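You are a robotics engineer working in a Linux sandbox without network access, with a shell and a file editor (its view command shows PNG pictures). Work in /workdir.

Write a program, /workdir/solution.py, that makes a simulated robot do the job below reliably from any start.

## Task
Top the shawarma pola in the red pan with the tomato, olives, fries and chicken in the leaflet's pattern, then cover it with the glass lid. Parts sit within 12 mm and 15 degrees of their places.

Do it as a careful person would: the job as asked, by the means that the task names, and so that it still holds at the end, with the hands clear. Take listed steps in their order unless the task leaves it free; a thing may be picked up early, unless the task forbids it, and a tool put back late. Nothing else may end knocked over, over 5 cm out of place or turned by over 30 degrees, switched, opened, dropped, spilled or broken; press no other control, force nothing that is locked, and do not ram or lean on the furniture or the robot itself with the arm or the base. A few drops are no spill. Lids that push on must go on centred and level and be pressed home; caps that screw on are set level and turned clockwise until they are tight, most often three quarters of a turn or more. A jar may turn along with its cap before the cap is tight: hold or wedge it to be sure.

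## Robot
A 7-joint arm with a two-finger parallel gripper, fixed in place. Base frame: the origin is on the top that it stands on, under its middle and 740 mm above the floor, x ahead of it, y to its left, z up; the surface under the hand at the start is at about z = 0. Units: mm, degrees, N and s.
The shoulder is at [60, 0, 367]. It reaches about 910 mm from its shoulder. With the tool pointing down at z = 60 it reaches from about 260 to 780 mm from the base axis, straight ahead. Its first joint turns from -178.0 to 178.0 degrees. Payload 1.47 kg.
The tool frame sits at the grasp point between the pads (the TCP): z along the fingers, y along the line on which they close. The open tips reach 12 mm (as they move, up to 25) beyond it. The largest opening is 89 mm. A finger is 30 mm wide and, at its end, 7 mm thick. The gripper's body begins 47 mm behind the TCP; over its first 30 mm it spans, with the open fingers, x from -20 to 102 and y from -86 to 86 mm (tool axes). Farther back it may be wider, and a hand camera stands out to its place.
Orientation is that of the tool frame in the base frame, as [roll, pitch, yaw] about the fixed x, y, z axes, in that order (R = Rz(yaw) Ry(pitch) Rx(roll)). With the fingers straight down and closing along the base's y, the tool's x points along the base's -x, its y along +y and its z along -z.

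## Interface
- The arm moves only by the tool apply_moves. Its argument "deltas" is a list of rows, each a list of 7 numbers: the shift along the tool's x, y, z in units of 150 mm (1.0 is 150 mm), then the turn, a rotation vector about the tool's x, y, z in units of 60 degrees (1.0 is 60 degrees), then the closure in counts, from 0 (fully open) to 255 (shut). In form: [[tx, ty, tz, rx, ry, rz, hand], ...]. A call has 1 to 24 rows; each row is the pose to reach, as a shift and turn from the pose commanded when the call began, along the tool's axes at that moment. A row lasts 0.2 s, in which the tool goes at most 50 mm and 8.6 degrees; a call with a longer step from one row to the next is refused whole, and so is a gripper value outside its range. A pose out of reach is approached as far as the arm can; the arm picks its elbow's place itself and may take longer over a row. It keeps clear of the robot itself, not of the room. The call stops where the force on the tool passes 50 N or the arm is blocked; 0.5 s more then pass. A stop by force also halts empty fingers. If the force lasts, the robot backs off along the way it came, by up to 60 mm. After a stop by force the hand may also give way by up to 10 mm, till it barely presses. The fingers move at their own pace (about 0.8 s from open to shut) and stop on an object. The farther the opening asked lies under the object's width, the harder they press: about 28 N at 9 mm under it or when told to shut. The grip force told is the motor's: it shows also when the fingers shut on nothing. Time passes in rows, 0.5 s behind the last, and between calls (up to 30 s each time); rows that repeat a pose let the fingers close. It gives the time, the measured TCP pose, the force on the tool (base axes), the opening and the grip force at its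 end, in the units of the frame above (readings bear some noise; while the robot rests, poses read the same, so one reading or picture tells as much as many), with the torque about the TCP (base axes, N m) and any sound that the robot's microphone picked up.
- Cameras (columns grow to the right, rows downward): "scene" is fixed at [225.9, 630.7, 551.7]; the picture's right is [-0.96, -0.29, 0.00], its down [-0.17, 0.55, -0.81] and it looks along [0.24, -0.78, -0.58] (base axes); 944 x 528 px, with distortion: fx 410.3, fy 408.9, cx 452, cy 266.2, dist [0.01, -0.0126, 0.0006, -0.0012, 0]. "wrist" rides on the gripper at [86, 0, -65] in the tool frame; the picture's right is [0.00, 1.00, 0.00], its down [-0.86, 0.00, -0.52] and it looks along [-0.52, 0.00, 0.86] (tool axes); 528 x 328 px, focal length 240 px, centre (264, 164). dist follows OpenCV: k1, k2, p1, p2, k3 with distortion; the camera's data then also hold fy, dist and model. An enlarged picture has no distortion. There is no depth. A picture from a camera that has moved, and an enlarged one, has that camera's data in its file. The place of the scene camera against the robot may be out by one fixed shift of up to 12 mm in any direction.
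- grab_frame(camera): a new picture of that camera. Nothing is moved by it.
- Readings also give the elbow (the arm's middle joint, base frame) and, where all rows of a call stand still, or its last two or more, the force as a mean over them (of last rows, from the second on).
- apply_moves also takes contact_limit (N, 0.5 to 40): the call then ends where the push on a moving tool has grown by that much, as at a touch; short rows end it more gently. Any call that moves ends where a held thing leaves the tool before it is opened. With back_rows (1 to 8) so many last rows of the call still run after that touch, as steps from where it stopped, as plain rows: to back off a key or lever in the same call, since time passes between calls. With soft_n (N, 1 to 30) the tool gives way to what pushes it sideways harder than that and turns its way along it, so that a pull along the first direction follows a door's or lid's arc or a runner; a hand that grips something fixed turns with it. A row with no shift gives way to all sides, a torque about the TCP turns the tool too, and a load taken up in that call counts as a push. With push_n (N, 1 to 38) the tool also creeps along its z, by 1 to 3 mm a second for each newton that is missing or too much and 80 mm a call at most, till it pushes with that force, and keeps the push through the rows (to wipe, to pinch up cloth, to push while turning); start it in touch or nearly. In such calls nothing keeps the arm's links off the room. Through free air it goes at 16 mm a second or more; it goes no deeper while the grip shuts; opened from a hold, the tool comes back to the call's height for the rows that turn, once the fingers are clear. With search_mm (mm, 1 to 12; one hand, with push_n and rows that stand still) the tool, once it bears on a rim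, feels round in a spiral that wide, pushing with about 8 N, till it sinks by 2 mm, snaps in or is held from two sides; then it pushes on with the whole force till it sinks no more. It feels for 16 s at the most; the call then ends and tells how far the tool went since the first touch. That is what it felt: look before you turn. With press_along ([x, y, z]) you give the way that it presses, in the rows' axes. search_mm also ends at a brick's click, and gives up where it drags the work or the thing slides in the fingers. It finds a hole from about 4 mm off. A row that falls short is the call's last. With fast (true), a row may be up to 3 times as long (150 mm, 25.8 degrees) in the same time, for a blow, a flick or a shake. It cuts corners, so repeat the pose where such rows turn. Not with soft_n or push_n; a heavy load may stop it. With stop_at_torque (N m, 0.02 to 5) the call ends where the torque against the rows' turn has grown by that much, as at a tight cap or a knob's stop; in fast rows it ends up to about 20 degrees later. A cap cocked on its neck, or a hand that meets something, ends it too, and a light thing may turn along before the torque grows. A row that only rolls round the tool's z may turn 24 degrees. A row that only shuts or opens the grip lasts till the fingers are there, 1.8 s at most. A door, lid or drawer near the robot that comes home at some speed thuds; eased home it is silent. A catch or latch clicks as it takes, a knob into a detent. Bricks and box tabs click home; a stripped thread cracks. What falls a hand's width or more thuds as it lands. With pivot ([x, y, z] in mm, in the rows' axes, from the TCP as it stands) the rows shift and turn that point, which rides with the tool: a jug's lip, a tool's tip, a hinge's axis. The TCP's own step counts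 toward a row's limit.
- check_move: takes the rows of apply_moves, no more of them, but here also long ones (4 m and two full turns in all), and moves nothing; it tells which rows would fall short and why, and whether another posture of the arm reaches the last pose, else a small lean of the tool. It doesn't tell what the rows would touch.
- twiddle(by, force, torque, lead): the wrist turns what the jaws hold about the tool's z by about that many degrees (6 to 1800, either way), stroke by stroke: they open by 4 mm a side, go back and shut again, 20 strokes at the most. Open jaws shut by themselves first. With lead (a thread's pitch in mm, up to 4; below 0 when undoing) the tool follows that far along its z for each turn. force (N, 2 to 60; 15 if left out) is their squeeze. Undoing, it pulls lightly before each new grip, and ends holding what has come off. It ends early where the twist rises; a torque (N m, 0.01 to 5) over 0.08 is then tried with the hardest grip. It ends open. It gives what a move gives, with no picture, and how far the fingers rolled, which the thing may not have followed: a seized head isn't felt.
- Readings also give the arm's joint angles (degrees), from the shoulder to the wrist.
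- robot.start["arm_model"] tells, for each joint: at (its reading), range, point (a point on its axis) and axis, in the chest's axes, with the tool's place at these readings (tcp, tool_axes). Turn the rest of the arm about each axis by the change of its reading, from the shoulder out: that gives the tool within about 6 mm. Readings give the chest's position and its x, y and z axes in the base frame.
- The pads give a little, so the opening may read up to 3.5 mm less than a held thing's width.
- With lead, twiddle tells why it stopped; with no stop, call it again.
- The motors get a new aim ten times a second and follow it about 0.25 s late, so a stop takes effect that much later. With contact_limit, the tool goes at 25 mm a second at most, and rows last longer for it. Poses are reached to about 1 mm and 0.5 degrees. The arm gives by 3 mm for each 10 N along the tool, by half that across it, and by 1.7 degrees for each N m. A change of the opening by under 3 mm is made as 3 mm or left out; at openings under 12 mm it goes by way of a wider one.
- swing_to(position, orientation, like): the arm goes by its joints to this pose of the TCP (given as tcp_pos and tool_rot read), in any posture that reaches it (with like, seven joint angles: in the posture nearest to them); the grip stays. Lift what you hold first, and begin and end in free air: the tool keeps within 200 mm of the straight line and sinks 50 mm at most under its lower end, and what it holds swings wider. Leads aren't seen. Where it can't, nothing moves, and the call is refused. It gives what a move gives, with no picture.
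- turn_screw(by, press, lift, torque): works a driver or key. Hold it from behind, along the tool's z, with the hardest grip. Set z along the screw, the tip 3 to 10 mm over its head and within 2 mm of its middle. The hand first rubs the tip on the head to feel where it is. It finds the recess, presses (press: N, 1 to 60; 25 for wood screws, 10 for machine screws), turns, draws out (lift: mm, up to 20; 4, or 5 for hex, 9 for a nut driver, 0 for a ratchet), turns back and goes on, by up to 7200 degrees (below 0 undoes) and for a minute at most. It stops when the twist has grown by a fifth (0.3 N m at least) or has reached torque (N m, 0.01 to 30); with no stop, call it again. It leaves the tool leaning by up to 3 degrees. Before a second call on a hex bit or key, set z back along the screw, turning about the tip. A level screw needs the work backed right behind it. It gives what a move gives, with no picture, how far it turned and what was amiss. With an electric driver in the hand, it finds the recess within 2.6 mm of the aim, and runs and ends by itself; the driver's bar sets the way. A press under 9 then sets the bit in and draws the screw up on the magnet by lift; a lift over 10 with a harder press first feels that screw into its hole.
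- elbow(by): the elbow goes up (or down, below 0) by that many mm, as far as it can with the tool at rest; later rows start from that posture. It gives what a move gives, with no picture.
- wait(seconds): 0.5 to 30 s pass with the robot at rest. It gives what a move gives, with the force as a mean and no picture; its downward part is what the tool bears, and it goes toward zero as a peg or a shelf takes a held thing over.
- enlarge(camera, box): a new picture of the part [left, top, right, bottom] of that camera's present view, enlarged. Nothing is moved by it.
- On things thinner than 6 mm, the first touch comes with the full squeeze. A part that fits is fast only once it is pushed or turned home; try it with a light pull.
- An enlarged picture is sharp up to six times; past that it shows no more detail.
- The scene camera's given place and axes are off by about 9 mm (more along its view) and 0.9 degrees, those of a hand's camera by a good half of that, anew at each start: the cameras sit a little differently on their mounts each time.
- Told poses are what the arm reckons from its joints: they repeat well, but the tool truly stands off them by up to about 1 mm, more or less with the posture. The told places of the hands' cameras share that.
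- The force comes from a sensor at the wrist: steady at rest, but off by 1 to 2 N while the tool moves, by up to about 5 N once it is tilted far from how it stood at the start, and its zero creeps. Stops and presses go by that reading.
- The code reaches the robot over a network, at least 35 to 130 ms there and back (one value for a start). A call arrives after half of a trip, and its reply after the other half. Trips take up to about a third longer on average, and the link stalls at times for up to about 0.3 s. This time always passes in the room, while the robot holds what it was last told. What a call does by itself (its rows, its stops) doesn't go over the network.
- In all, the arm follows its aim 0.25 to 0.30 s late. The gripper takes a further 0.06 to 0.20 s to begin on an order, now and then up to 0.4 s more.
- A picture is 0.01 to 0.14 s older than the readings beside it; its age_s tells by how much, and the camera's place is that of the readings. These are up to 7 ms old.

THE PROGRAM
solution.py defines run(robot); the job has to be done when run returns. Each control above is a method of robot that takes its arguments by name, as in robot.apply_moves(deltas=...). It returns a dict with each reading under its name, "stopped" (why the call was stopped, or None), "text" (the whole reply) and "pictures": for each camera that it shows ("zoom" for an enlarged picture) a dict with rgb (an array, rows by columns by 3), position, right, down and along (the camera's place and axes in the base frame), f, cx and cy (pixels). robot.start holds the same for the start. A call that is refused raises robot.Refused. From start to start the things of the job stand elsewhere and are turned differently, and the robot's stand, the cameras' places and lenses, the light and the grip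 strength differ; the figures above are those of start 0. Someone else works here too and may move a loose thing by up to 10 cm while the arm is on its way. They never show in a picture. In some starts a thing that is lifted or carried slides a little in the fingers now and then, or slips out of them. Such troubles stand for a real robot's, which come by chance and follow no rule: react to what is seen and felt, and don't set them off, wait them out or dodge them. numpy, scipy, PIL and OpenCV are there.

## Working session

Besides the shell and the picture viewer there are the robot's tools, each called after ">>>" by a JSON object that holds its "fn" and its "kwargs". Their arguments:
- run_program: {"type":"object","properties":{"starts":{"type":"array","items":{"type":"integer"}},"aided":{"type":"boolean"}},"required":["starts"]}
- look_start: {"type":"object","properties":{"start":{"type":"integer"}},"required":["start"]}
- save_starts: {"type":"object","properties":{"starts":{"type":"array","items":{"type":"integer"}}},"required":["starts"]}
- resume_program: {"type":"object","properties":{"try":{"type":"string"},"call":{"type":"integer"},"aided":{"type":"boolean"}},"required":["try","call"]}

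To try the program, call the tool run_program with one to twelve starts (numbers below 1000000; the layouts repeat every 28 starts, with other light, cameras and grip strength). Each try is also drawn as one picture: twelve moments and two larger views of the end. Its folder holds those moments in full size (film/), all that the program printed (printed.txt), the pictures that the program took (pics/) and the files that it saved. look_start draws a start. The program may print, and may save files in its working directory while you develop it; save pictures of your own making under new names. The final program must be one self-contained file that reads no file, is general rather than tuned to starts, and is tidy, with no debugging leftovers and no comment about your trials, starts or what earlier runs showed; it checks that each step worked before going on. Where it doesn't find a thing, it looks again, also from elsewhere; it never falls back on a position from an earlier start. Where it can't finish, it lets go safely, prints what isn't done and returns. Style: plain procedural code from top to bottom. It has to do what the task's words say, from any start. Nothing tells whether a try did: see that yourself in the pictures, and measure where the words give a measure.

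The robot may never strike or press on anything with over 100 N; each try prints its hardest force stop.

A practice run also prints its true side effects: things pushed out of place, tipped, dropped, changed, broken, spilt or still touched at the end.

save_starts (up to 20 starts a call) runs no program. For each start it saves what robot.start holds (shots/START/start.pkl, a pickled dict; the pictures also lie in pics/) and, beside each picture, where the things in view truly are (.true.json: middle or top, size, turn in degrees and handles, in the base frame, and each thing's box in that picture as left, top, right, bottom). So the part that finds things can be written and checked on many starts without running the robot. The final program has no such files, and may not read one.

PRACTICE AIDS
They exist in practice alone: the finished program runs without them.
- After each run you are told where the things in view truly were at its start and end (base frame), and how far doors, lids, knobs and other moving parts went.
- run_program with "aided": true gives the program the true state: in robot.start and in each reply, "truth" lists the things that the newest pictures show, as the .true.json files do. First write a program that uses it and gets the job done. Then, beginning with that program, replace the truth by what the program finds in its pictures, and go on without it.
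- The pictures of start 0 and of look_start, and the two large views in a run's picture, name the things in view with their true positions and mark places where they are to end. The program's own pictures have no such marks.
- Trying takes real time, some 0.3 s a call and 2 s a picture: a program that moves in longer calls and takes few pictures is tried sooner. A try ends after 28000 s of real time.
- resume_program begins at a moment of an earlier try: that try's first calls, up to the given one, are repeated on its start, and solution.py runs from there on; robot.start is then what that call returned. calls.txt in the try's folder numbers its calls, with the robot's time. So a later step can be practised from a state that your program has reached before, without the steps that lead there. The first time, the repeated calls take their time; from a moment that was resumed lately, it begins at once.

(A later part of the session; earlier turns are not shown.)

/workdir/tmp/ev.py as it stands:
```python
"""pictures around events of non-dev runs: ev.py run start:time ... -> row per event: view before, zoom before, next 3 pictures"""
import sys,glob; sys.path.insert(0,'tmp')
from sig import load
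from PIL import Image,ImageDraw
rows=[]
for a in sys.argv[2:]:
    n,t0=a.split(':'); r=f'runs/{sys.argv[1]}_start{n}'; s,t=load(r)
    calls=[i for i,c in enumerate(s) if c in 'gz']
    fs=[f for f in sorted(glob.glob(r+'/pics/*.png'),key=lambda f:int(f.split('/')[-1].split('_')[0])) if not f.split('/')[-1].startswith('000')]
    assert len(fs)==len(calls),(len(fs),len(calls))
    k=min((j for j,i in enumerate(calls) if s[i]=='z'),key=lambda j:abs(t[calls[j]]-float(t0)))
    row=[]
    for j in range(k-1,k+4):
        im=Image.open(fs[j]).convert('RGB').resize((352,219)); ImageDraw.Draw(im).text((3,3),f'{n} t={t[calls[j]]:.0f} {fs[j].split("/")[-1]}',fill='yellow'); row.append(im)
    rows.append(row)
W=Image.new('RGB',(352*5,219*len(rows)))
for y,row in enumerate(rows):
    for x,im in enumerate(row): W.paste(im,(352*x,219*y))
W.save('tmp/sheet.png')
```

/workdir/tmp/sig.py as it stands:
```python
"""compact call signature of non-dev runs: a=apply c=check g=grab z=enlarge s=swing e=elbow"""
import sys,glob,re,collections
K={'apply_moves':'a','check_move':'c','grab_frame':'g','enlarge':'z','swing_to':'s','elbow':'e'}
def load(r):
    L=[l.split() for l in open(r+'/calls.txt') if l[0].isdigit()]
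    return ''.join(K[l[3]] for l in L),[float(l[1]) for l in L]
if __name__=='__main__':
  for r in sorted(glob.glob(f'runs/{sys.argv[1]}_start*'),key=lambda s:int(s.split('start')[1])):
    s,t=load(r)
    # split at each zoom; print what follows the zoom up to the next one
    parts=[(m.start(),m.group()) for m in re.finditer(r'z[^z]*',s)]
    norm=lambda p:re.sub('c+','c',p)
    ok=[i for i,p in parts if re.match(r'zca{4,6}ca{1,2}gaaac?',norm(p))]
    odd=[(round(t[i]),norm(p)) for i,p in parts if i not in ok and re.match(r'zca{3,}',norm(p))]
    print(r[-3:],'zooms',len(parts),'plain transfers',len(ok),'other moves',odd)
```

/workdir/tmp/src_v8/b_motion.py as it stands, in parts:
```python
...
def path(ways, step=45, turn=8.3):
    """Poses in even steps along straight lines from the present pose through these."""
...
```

View /workdir/tmp/sheet.png

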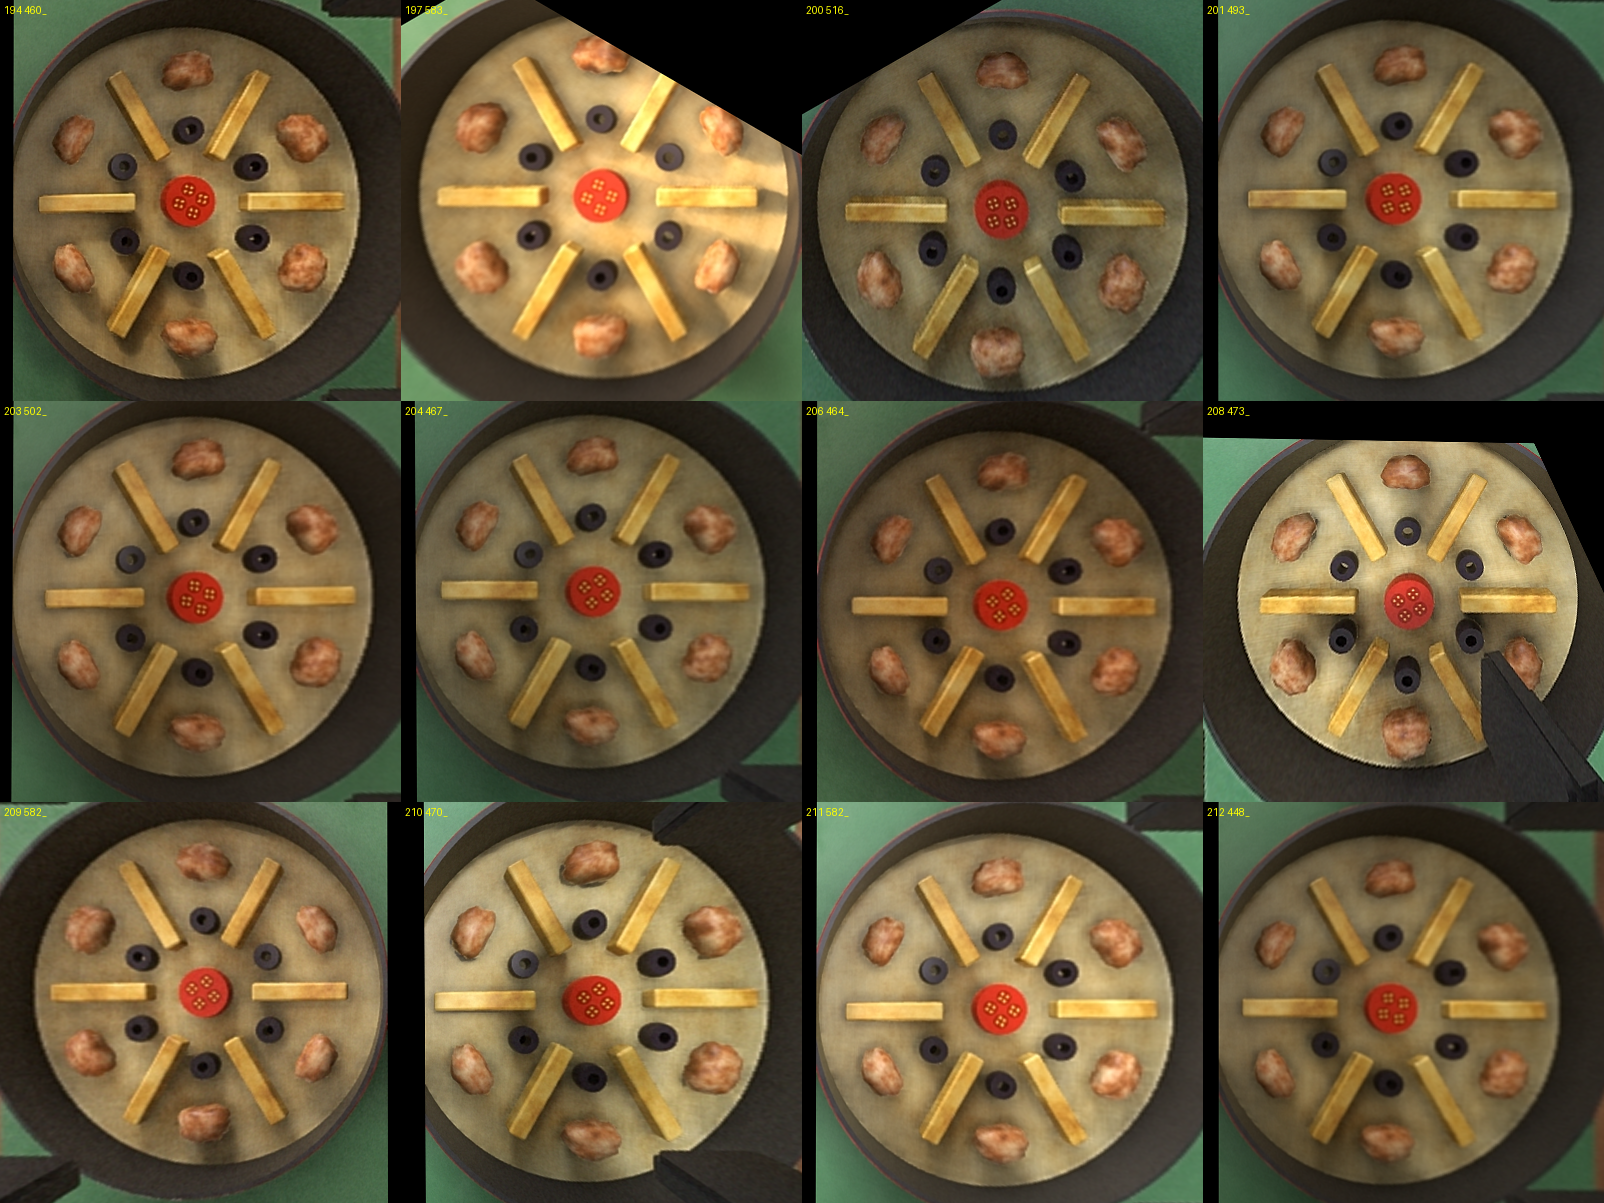

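```bash
cd /workdir && python3 tmp/ev.py 038 197:98 197:467 200:484 201:206 203:279 204:313 && cp tmp/sheet.png tmp/ev_a.png && python3 tmp/ev.py 038 208:57 209:100 209:170 209:238 209:472 210:32 && cp tmp/sheet.png tmp/ev_b.png; python3 - <<'EOF'
import sys,re; sys.path.insert(0,'tmp')
from sig import load
for n in (197,200,209,211,208,194):
    s,t=load(f'runs/038_start{n}')
    print(n,' '.join(f"{round(t[m.start()])}:{re.sub('c+','c',m.group())}" for m in re.finditer(r'z[^z]*',s) if len(re.sub('c+','c',m.group()))>5))
EOF
head -5 runs/038_start211/calls.txt
```

```text
197 33:zcaaaacagaaacag 55:zcaaaacagaaacag 76:zcaaaacagaaacag 98:zcaaaacagcag 113:zcaaaacagaaacag 136:zcaaaacagaaacag 160:zcaaaacagaaaascag 191:zcaaaacagaaaascag 222:zcaaaacagaaacag 245:zcaaaacagaaacag 269:zcaaaacagaaacag 294:zcaaaacagaaacag 322:zcaaaacagaaaascag 350:zcagcag 355:zcaaaacagaaacag 377:zcaaaacagaaacag 402:zcaaaacagaaacag 436:zcaaaacagaaacag 467:zcaaacagcag 481:zcaaaacaagaaacag 512:zcaaaacaagaaacag 545:zcaaaacagaaacag 573:zcagcagcagcagcag 598:zcaaaaaaaacag 617:zcaaaacagaaacag 638:zcagcag 643:zcagcagcagcagcag 656:zcagcagcaaaaagaaaacagcagas
200 32:zcaaaacagaaacag 53:zcaaaacagaaacag 74:zcaaaacagaaacag 104:zcaaaacagaaacag 126:zcaaaacagaaacag 147:zcaaaacagaaaascag 177:zcaaaacagaaaascag 206:zcaaaacagaaacag 230:zcaaaacagaaacag 253:zcaaaacagaaacag 277:zcaaaacagaaaascag 309:zcaaaacagaaacag 333:zcaaaaacagaaacag 364:zcaaaacagaaacag 391:zcaaaacagaaacag 420:zcaaaacagaaacag 444:zcaaaacagaaaascag 484:zcaaaacaaaaascagcag 518:zcaaaacagaaacag 550:zcaaaacagaaacag 573:zcagcagcagascagcagcagcaaaaagaaaacagcagas
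209 33:zcaaaacagaaacag 54:zcaaaacagaaacag 77:zcaaaacagaaacag 100:zcaaaaacag 115:zcaaaacagaaacag 139:zcaaaacagaaaascag 170:zcaaaacagcag 187:zcaaaacagaaacag 212:zcaaaaacagaaacag 238:zcaaaaascagcag 255:zcaaaacagaaacag 278:zcaaaacagaaacag 308:zcaaaacagaaacag 337:zcaaaacagaaacag 365:zcaaaacagaaaascag 396:zcaaaacagaaacag 419:zcaaaacagaaacag 443:zcaaaacagaaacag 472:zcaaaacaaaaascagcag 514:zcaaaacaagaaacag 544:zcaaaacaagaaacag 581:zcaaaacaagaaacag 616:zcaaaacagaaacag 639:zcagcagcagcagcagcagcaaaaagaaaacagcagas
211 32:zcaaaacagaaacag 53:zcaaaacagaaacag 72:zcaaaacagaaacag 92:zcaaaacagaaacag 113:zcaaaacagaaaascag 144:zcaaaaaascag 165:zcaaaacagaaacag 186:zascag 192:zcaaaacagaaacag 213:zcaaaacagaaacag 236:zcaaaacagaaacag 261:zcaaascagcag 278:zcaaaacagaaacag 304:zcaaaacagaaacag 324:zcaaaacagaaacag 341:zcaaaacagaaacag 361:zcaaaacagaaacag 390:zcaaaacagaaacag 416:zcaaaacagaaacag 434:zcaaaacagaaacag 454:zcaaaacagaaacag 478:zcaaaacagaaacag 507:zcaaaacaagaaaascag 541:zcaaaacagaaacag 561:zcaaaacagaaacag 592:zcaaaacagaaacag 618:zcaaaacagaaacag 640:zcagcagcagcagcagcagcaaaaagaaaaascagcagas
208 34:zcaaaacagaaacag 57:zcaaaacacagcag 75:zcaaaacagaaacag 95:zcaaaacagaaacag 118:zcaaaacagaaacag 141:zcaaaacagaaaascag 172:zcaaaacagaaacag 201:zcaaaacagaaaascag 232:zcaaaacagaaacag 259:zcaaaacagaaacag 284:zcaaaacagaaacag 310:zcaaaacagaaacag 339:zcaaaacagaaaascag 372:zcaaaacagaaacag 395:zcaaaacagaaacag 420:zcaaaacagaaacag 447:zcaaaacagaaacag 475:zcaaaacagaaacag 508:zcaaaacagaaaascag 543:zcaaaacagaaacag 569:zcagcagcagcagcag 592:zcagcagcaaaaagaaaacagcagas
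194 32:zcaaaacagaaacag 52:zcaaaacagaaacag 72:zcaaaacagaaacag 94:zcaaaacagaaacag 116:zcaaaacagaaaascag 146:zcaaaacagaaaascag 180:zcaaaaacagaaacag 204:zcaaaacagaaacag 226:zcaaaacagaaacag 256:zcaaaacagaaacag 281:zcaaaacagaaaascag 314:zcaaaacagaaacag 339:zcaaaacagaaacag 362:zcaaaacagaaacag 384:zcaaaacagaaacag 409:zcaaaacagaaacag 434:zcaaaacagaaacag 462:zcaaaacagaaacag 492:zcaaaacagaaacag 516:zcagcagcagcagcag 526:zcagcagcaaaaagaaaacagcagas
1 5.0 s apply_moves
2 6.8 s swing_to
3 8.2 s apply_moves
4 8.3 s grab_frame
5 10.3 s apply_moves
```

View /workdir/tmp/ev_a.png

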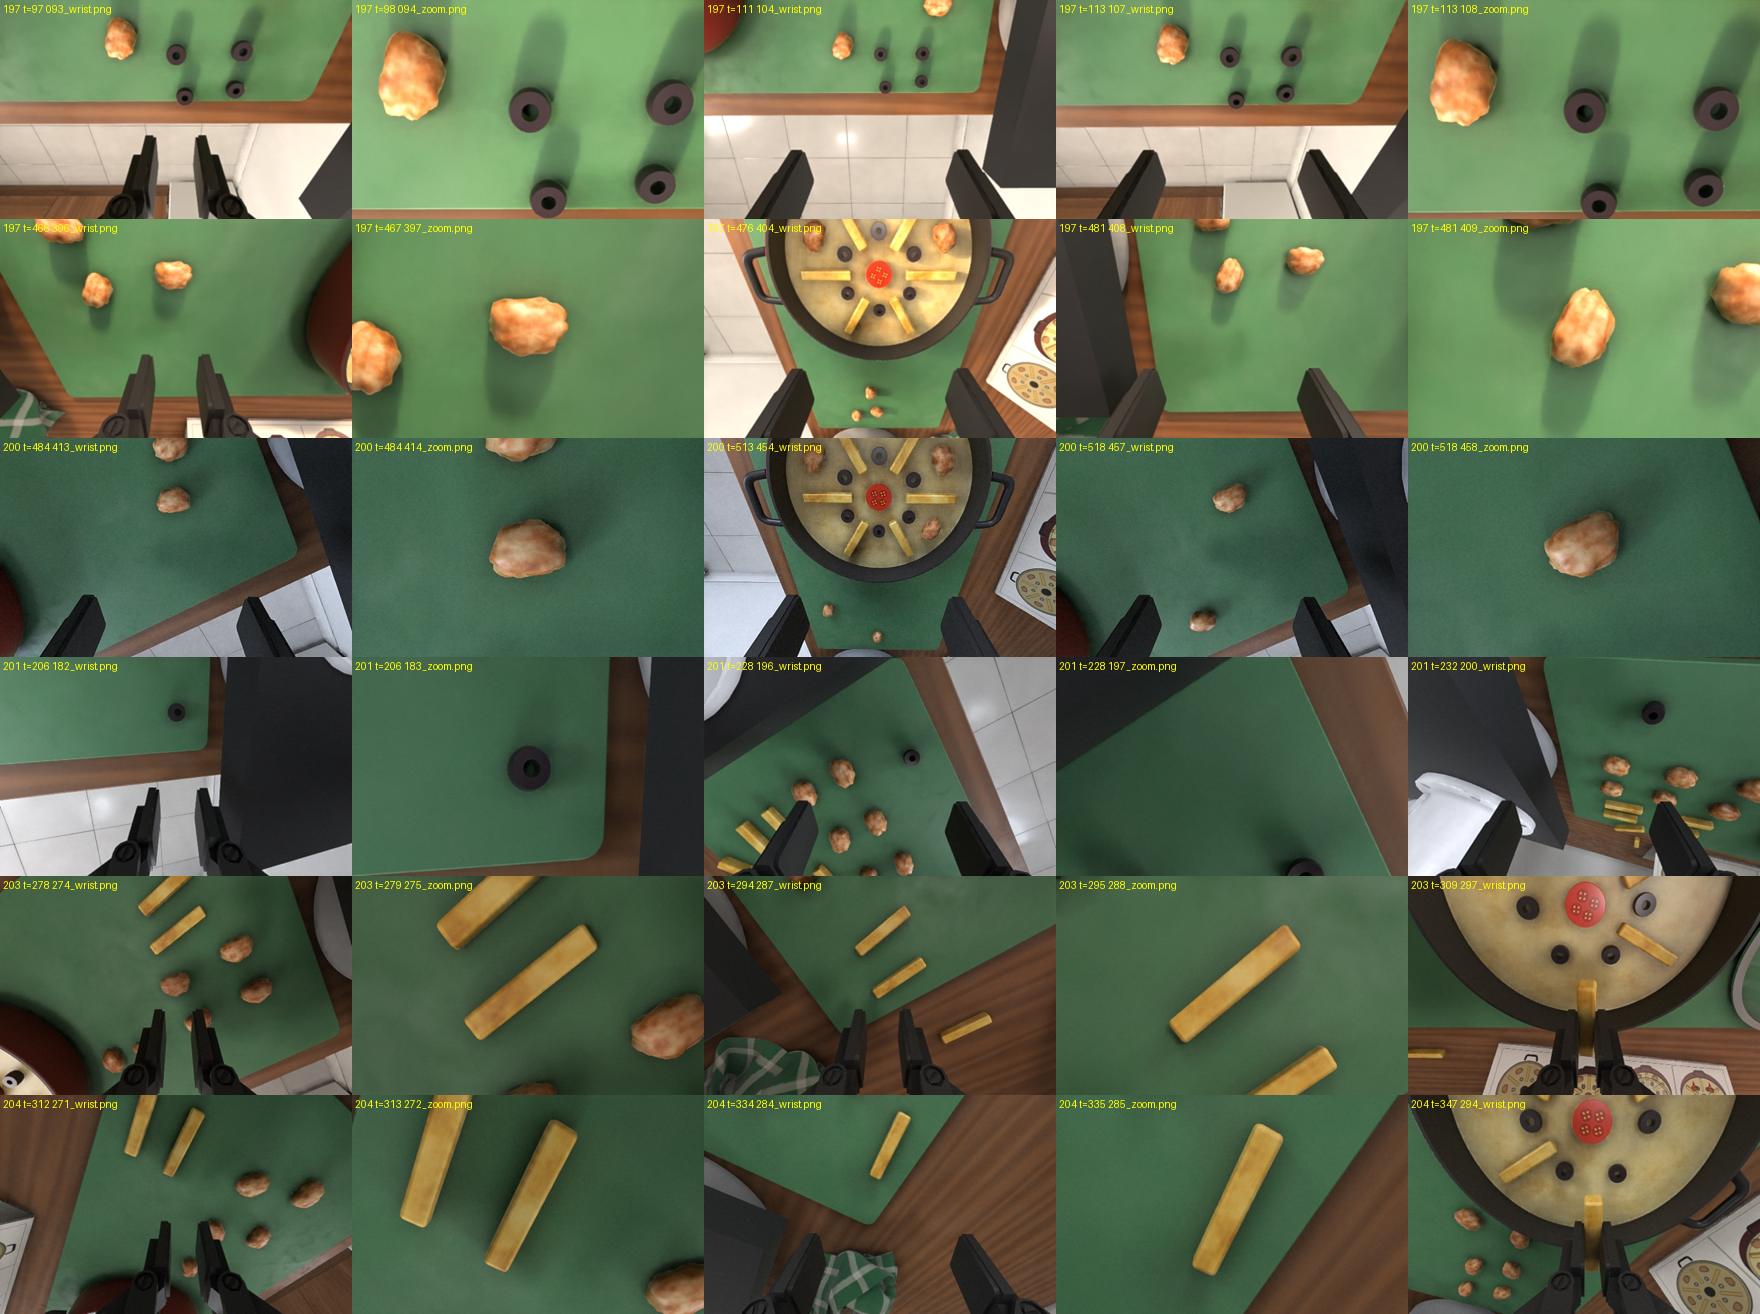

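View /workdir/tmp/ev_b.png

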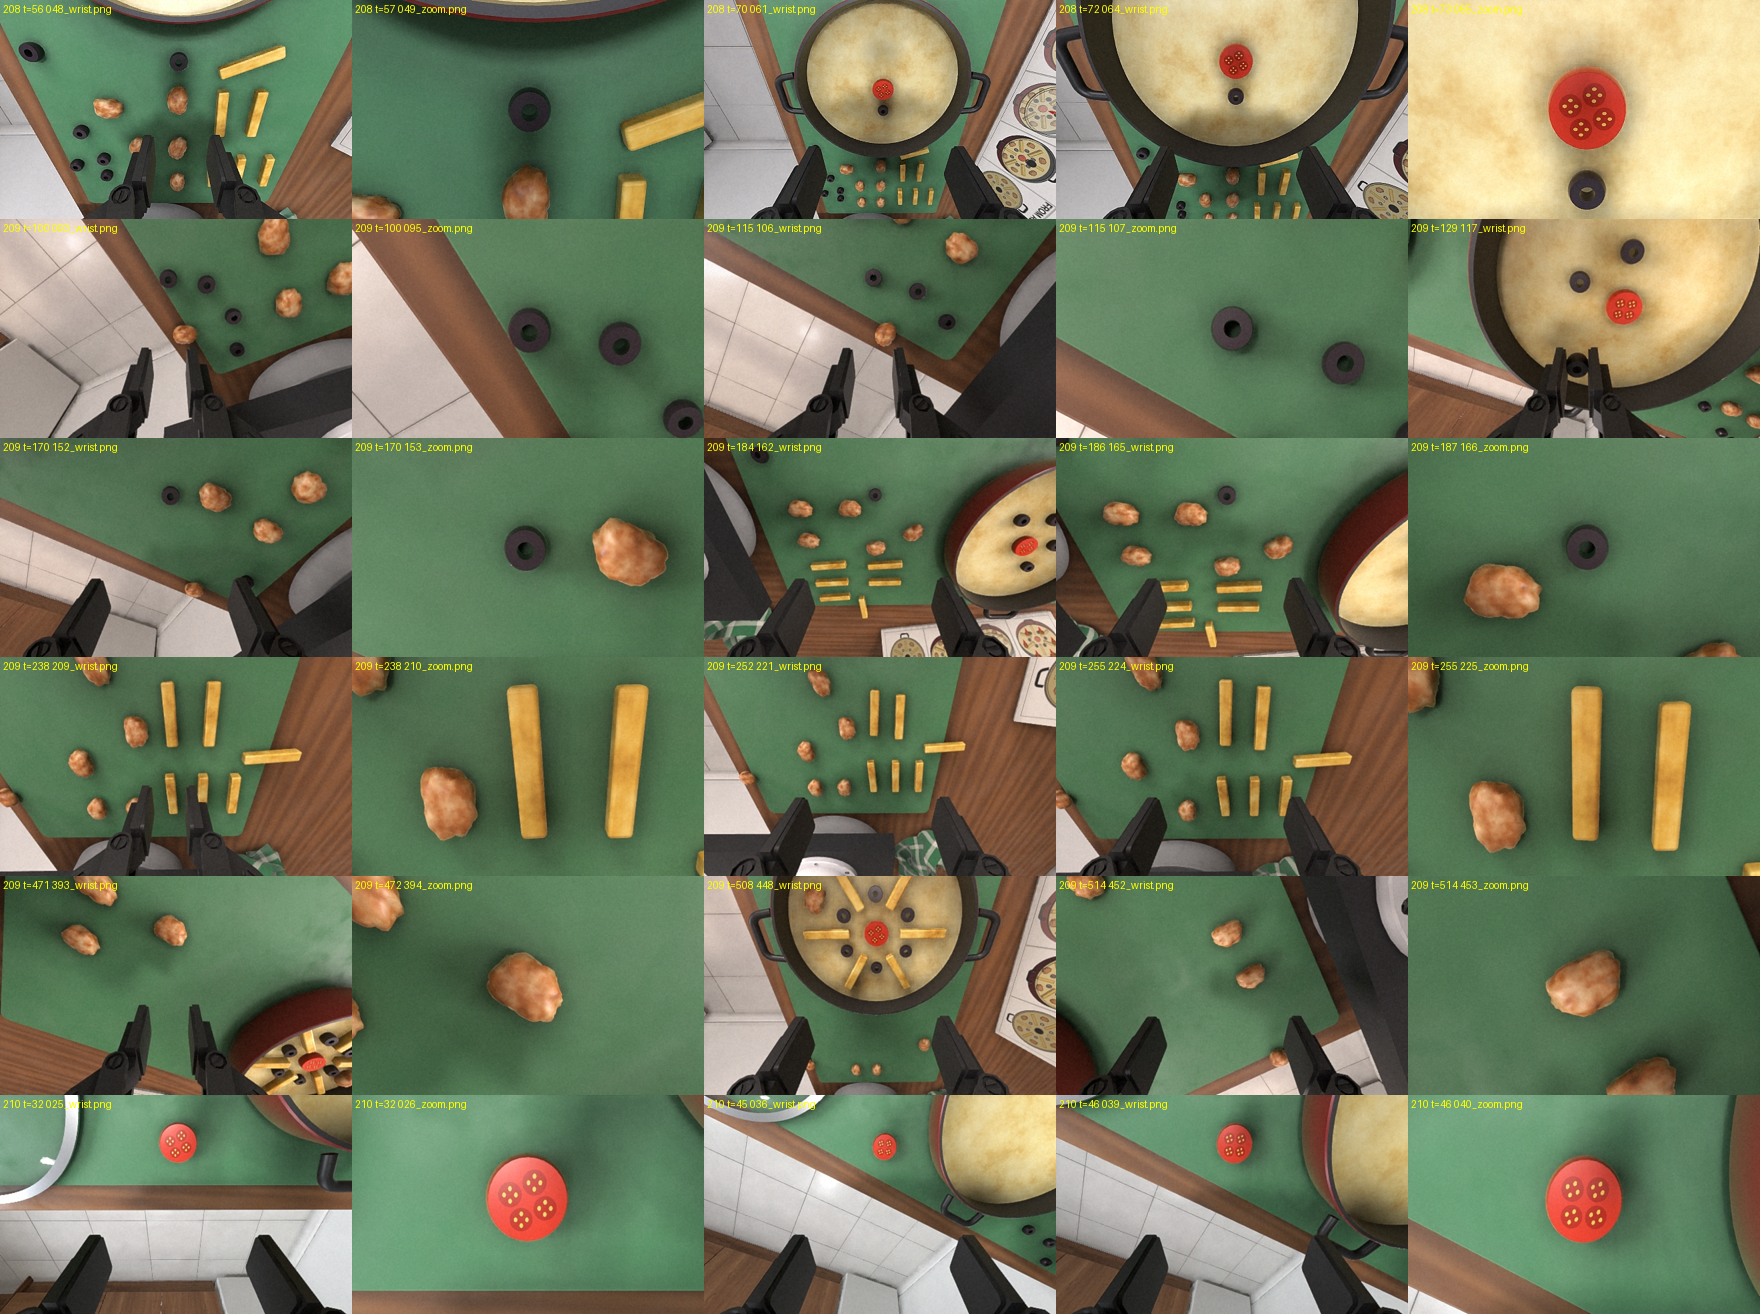

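```bash
cd /workdir && python3 tmp/ev.py 038 211:144 211:261 211:304 211:324 211:341 211:416 211:434 211:541 && cp tmp/sheet.png tmp/ev_a.png; python3 - <<'EOF'
import glob
from PIL import Image,ImageDraw
t=[]
for r in sorted(glob.glob('runs/038_start*')):
    f=sorted(glob.glob(r+'/pics/*_wrist.png'),key=lambda f:int(f.split('/')[-1].split('_')[0]))[-2]
    im=Image.open(f).convert('RGB').resize((440,273)); ImageDraw.Draw(im).text((3,3),r[-3:],fill='yellow'); t.append(im)
W=Image.new('RGB',(440*4,273*3))
for i,im in enumerate(t): W.paste(im,(440*(i%4),273*(i//4)))
W.save('tmp/ev_b.png')
EOF
md5sum solution.py final_v3.py
```

```text
cd608cc97c25304e3656affab756581b  solution.py
cd608cc97c25304e3656affab756581b  final_v3.py
```

View /workdir/tmp/ev_a.png

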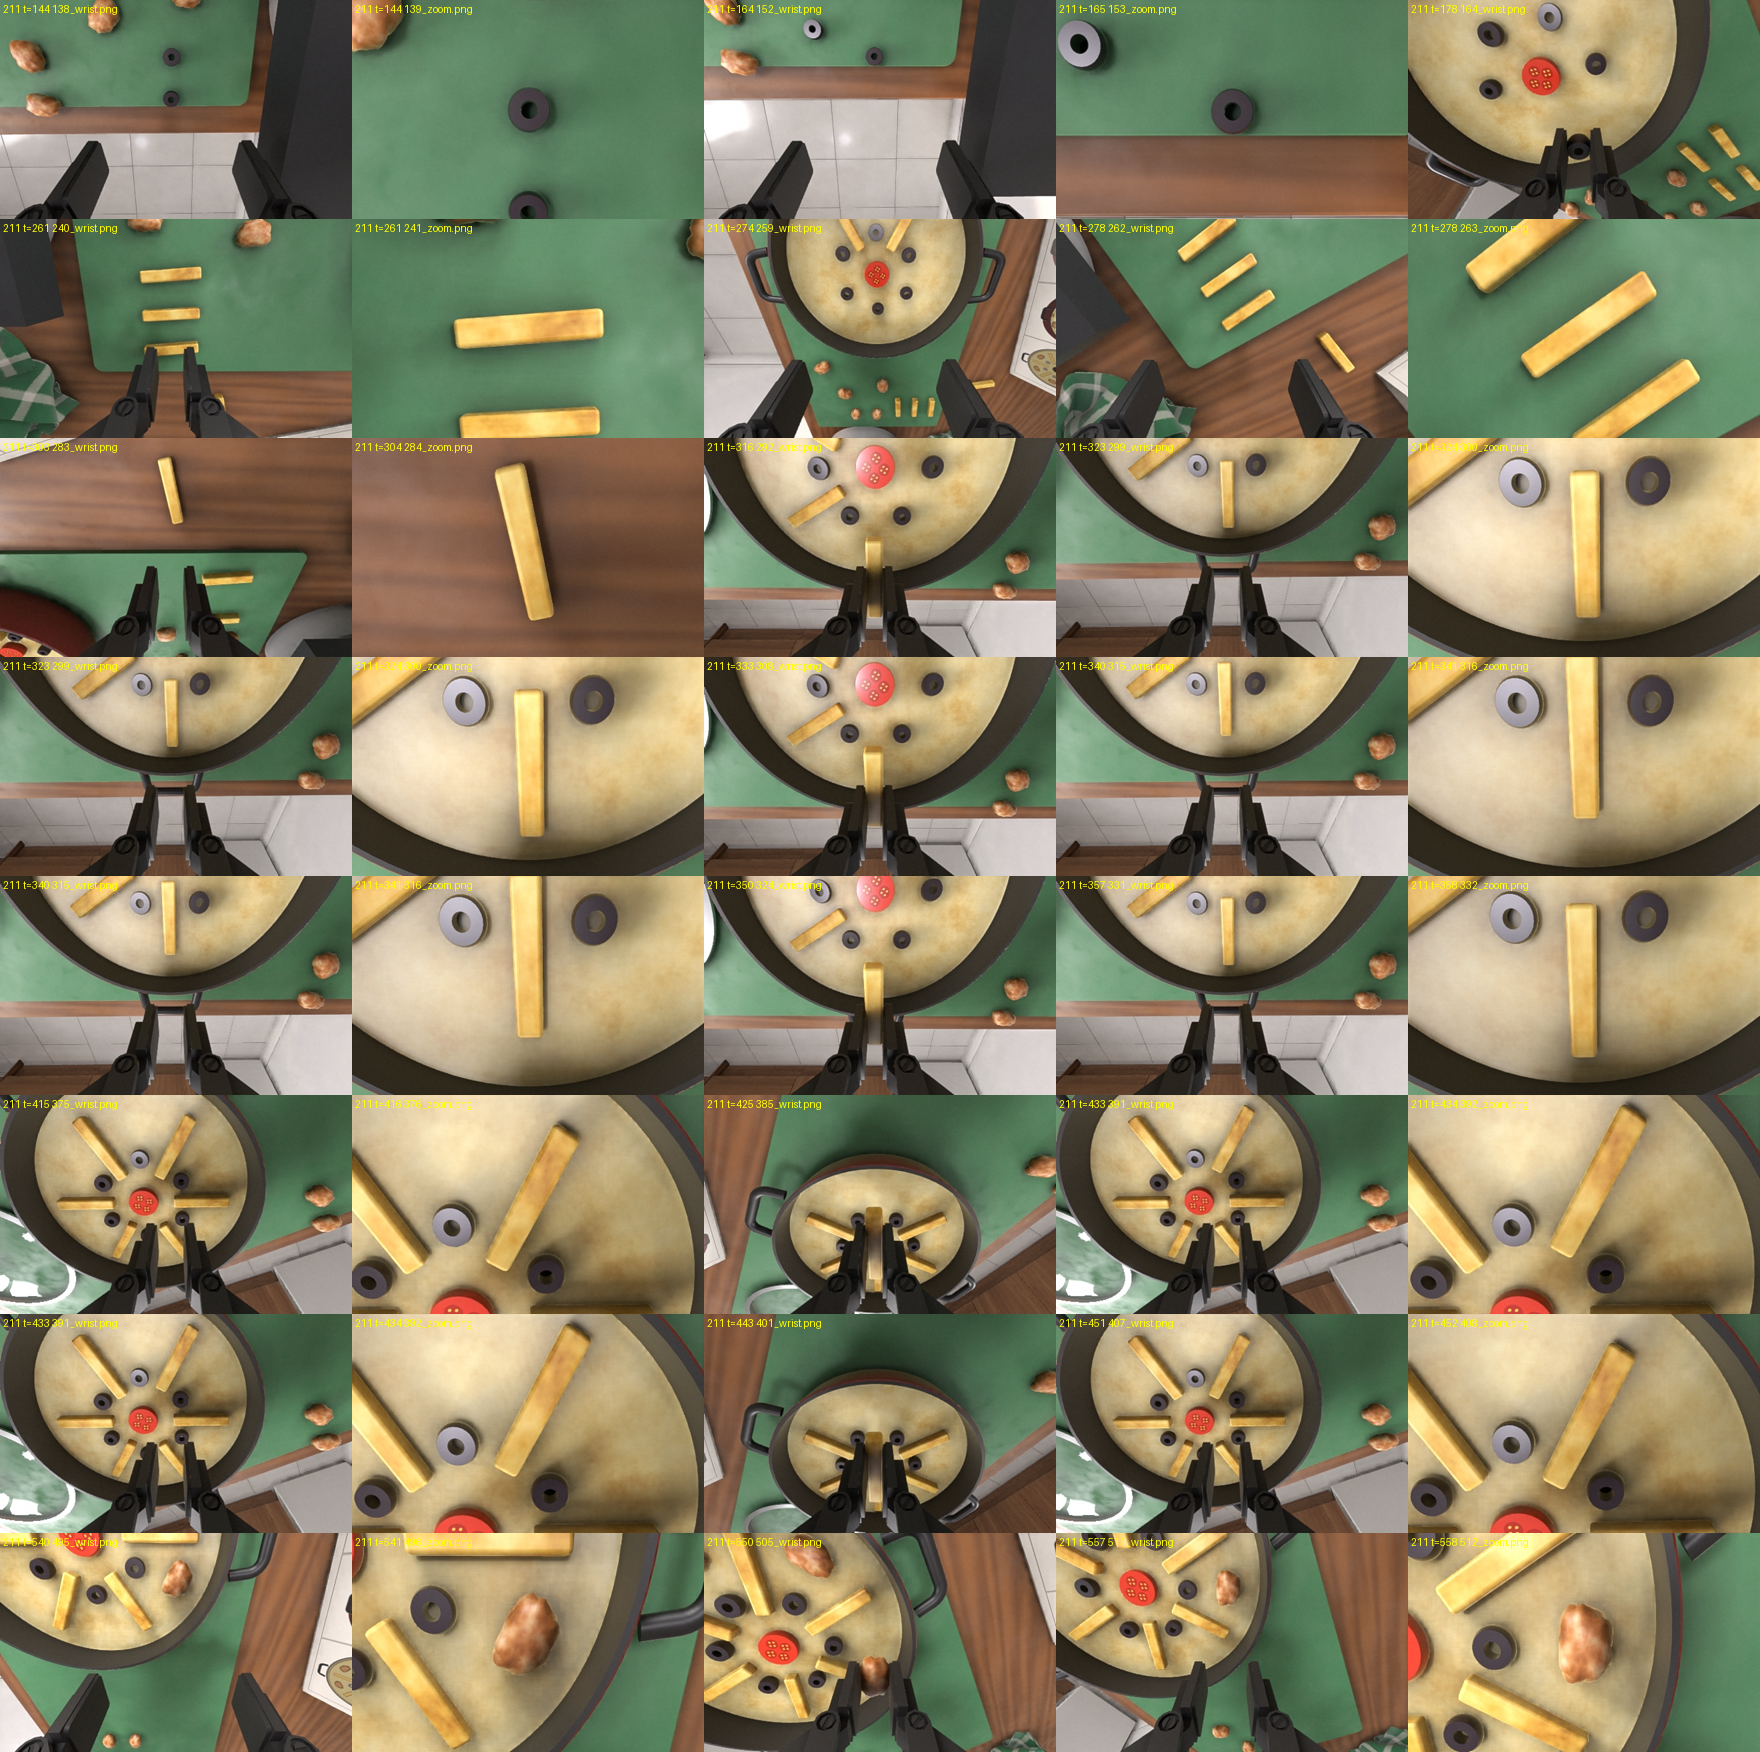

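View /workdir/tmp/ev_b.png

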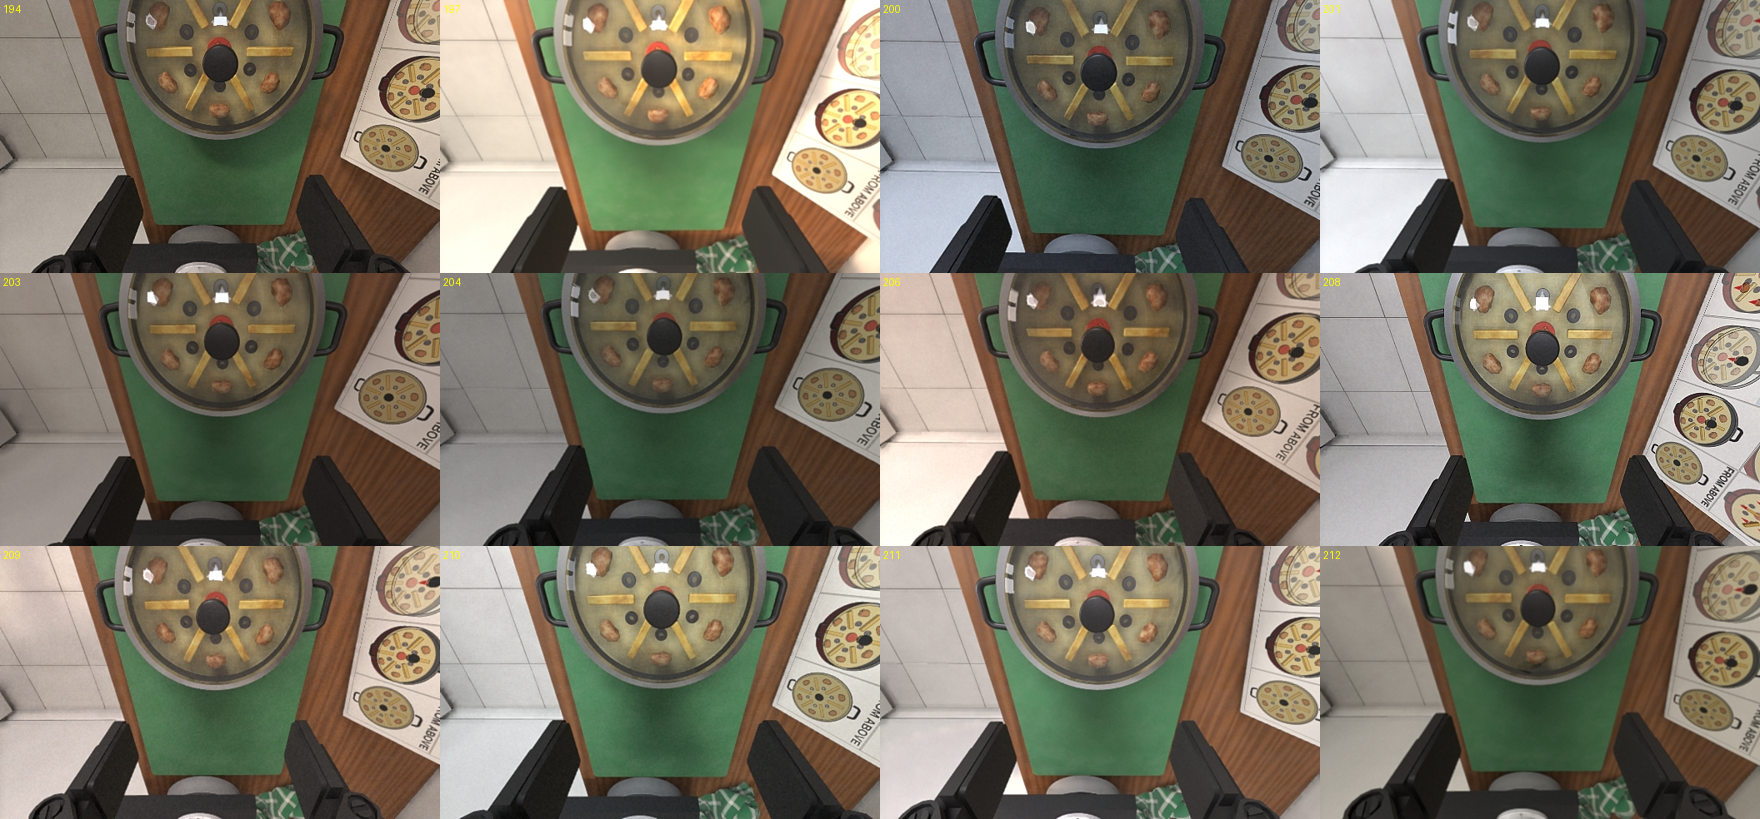

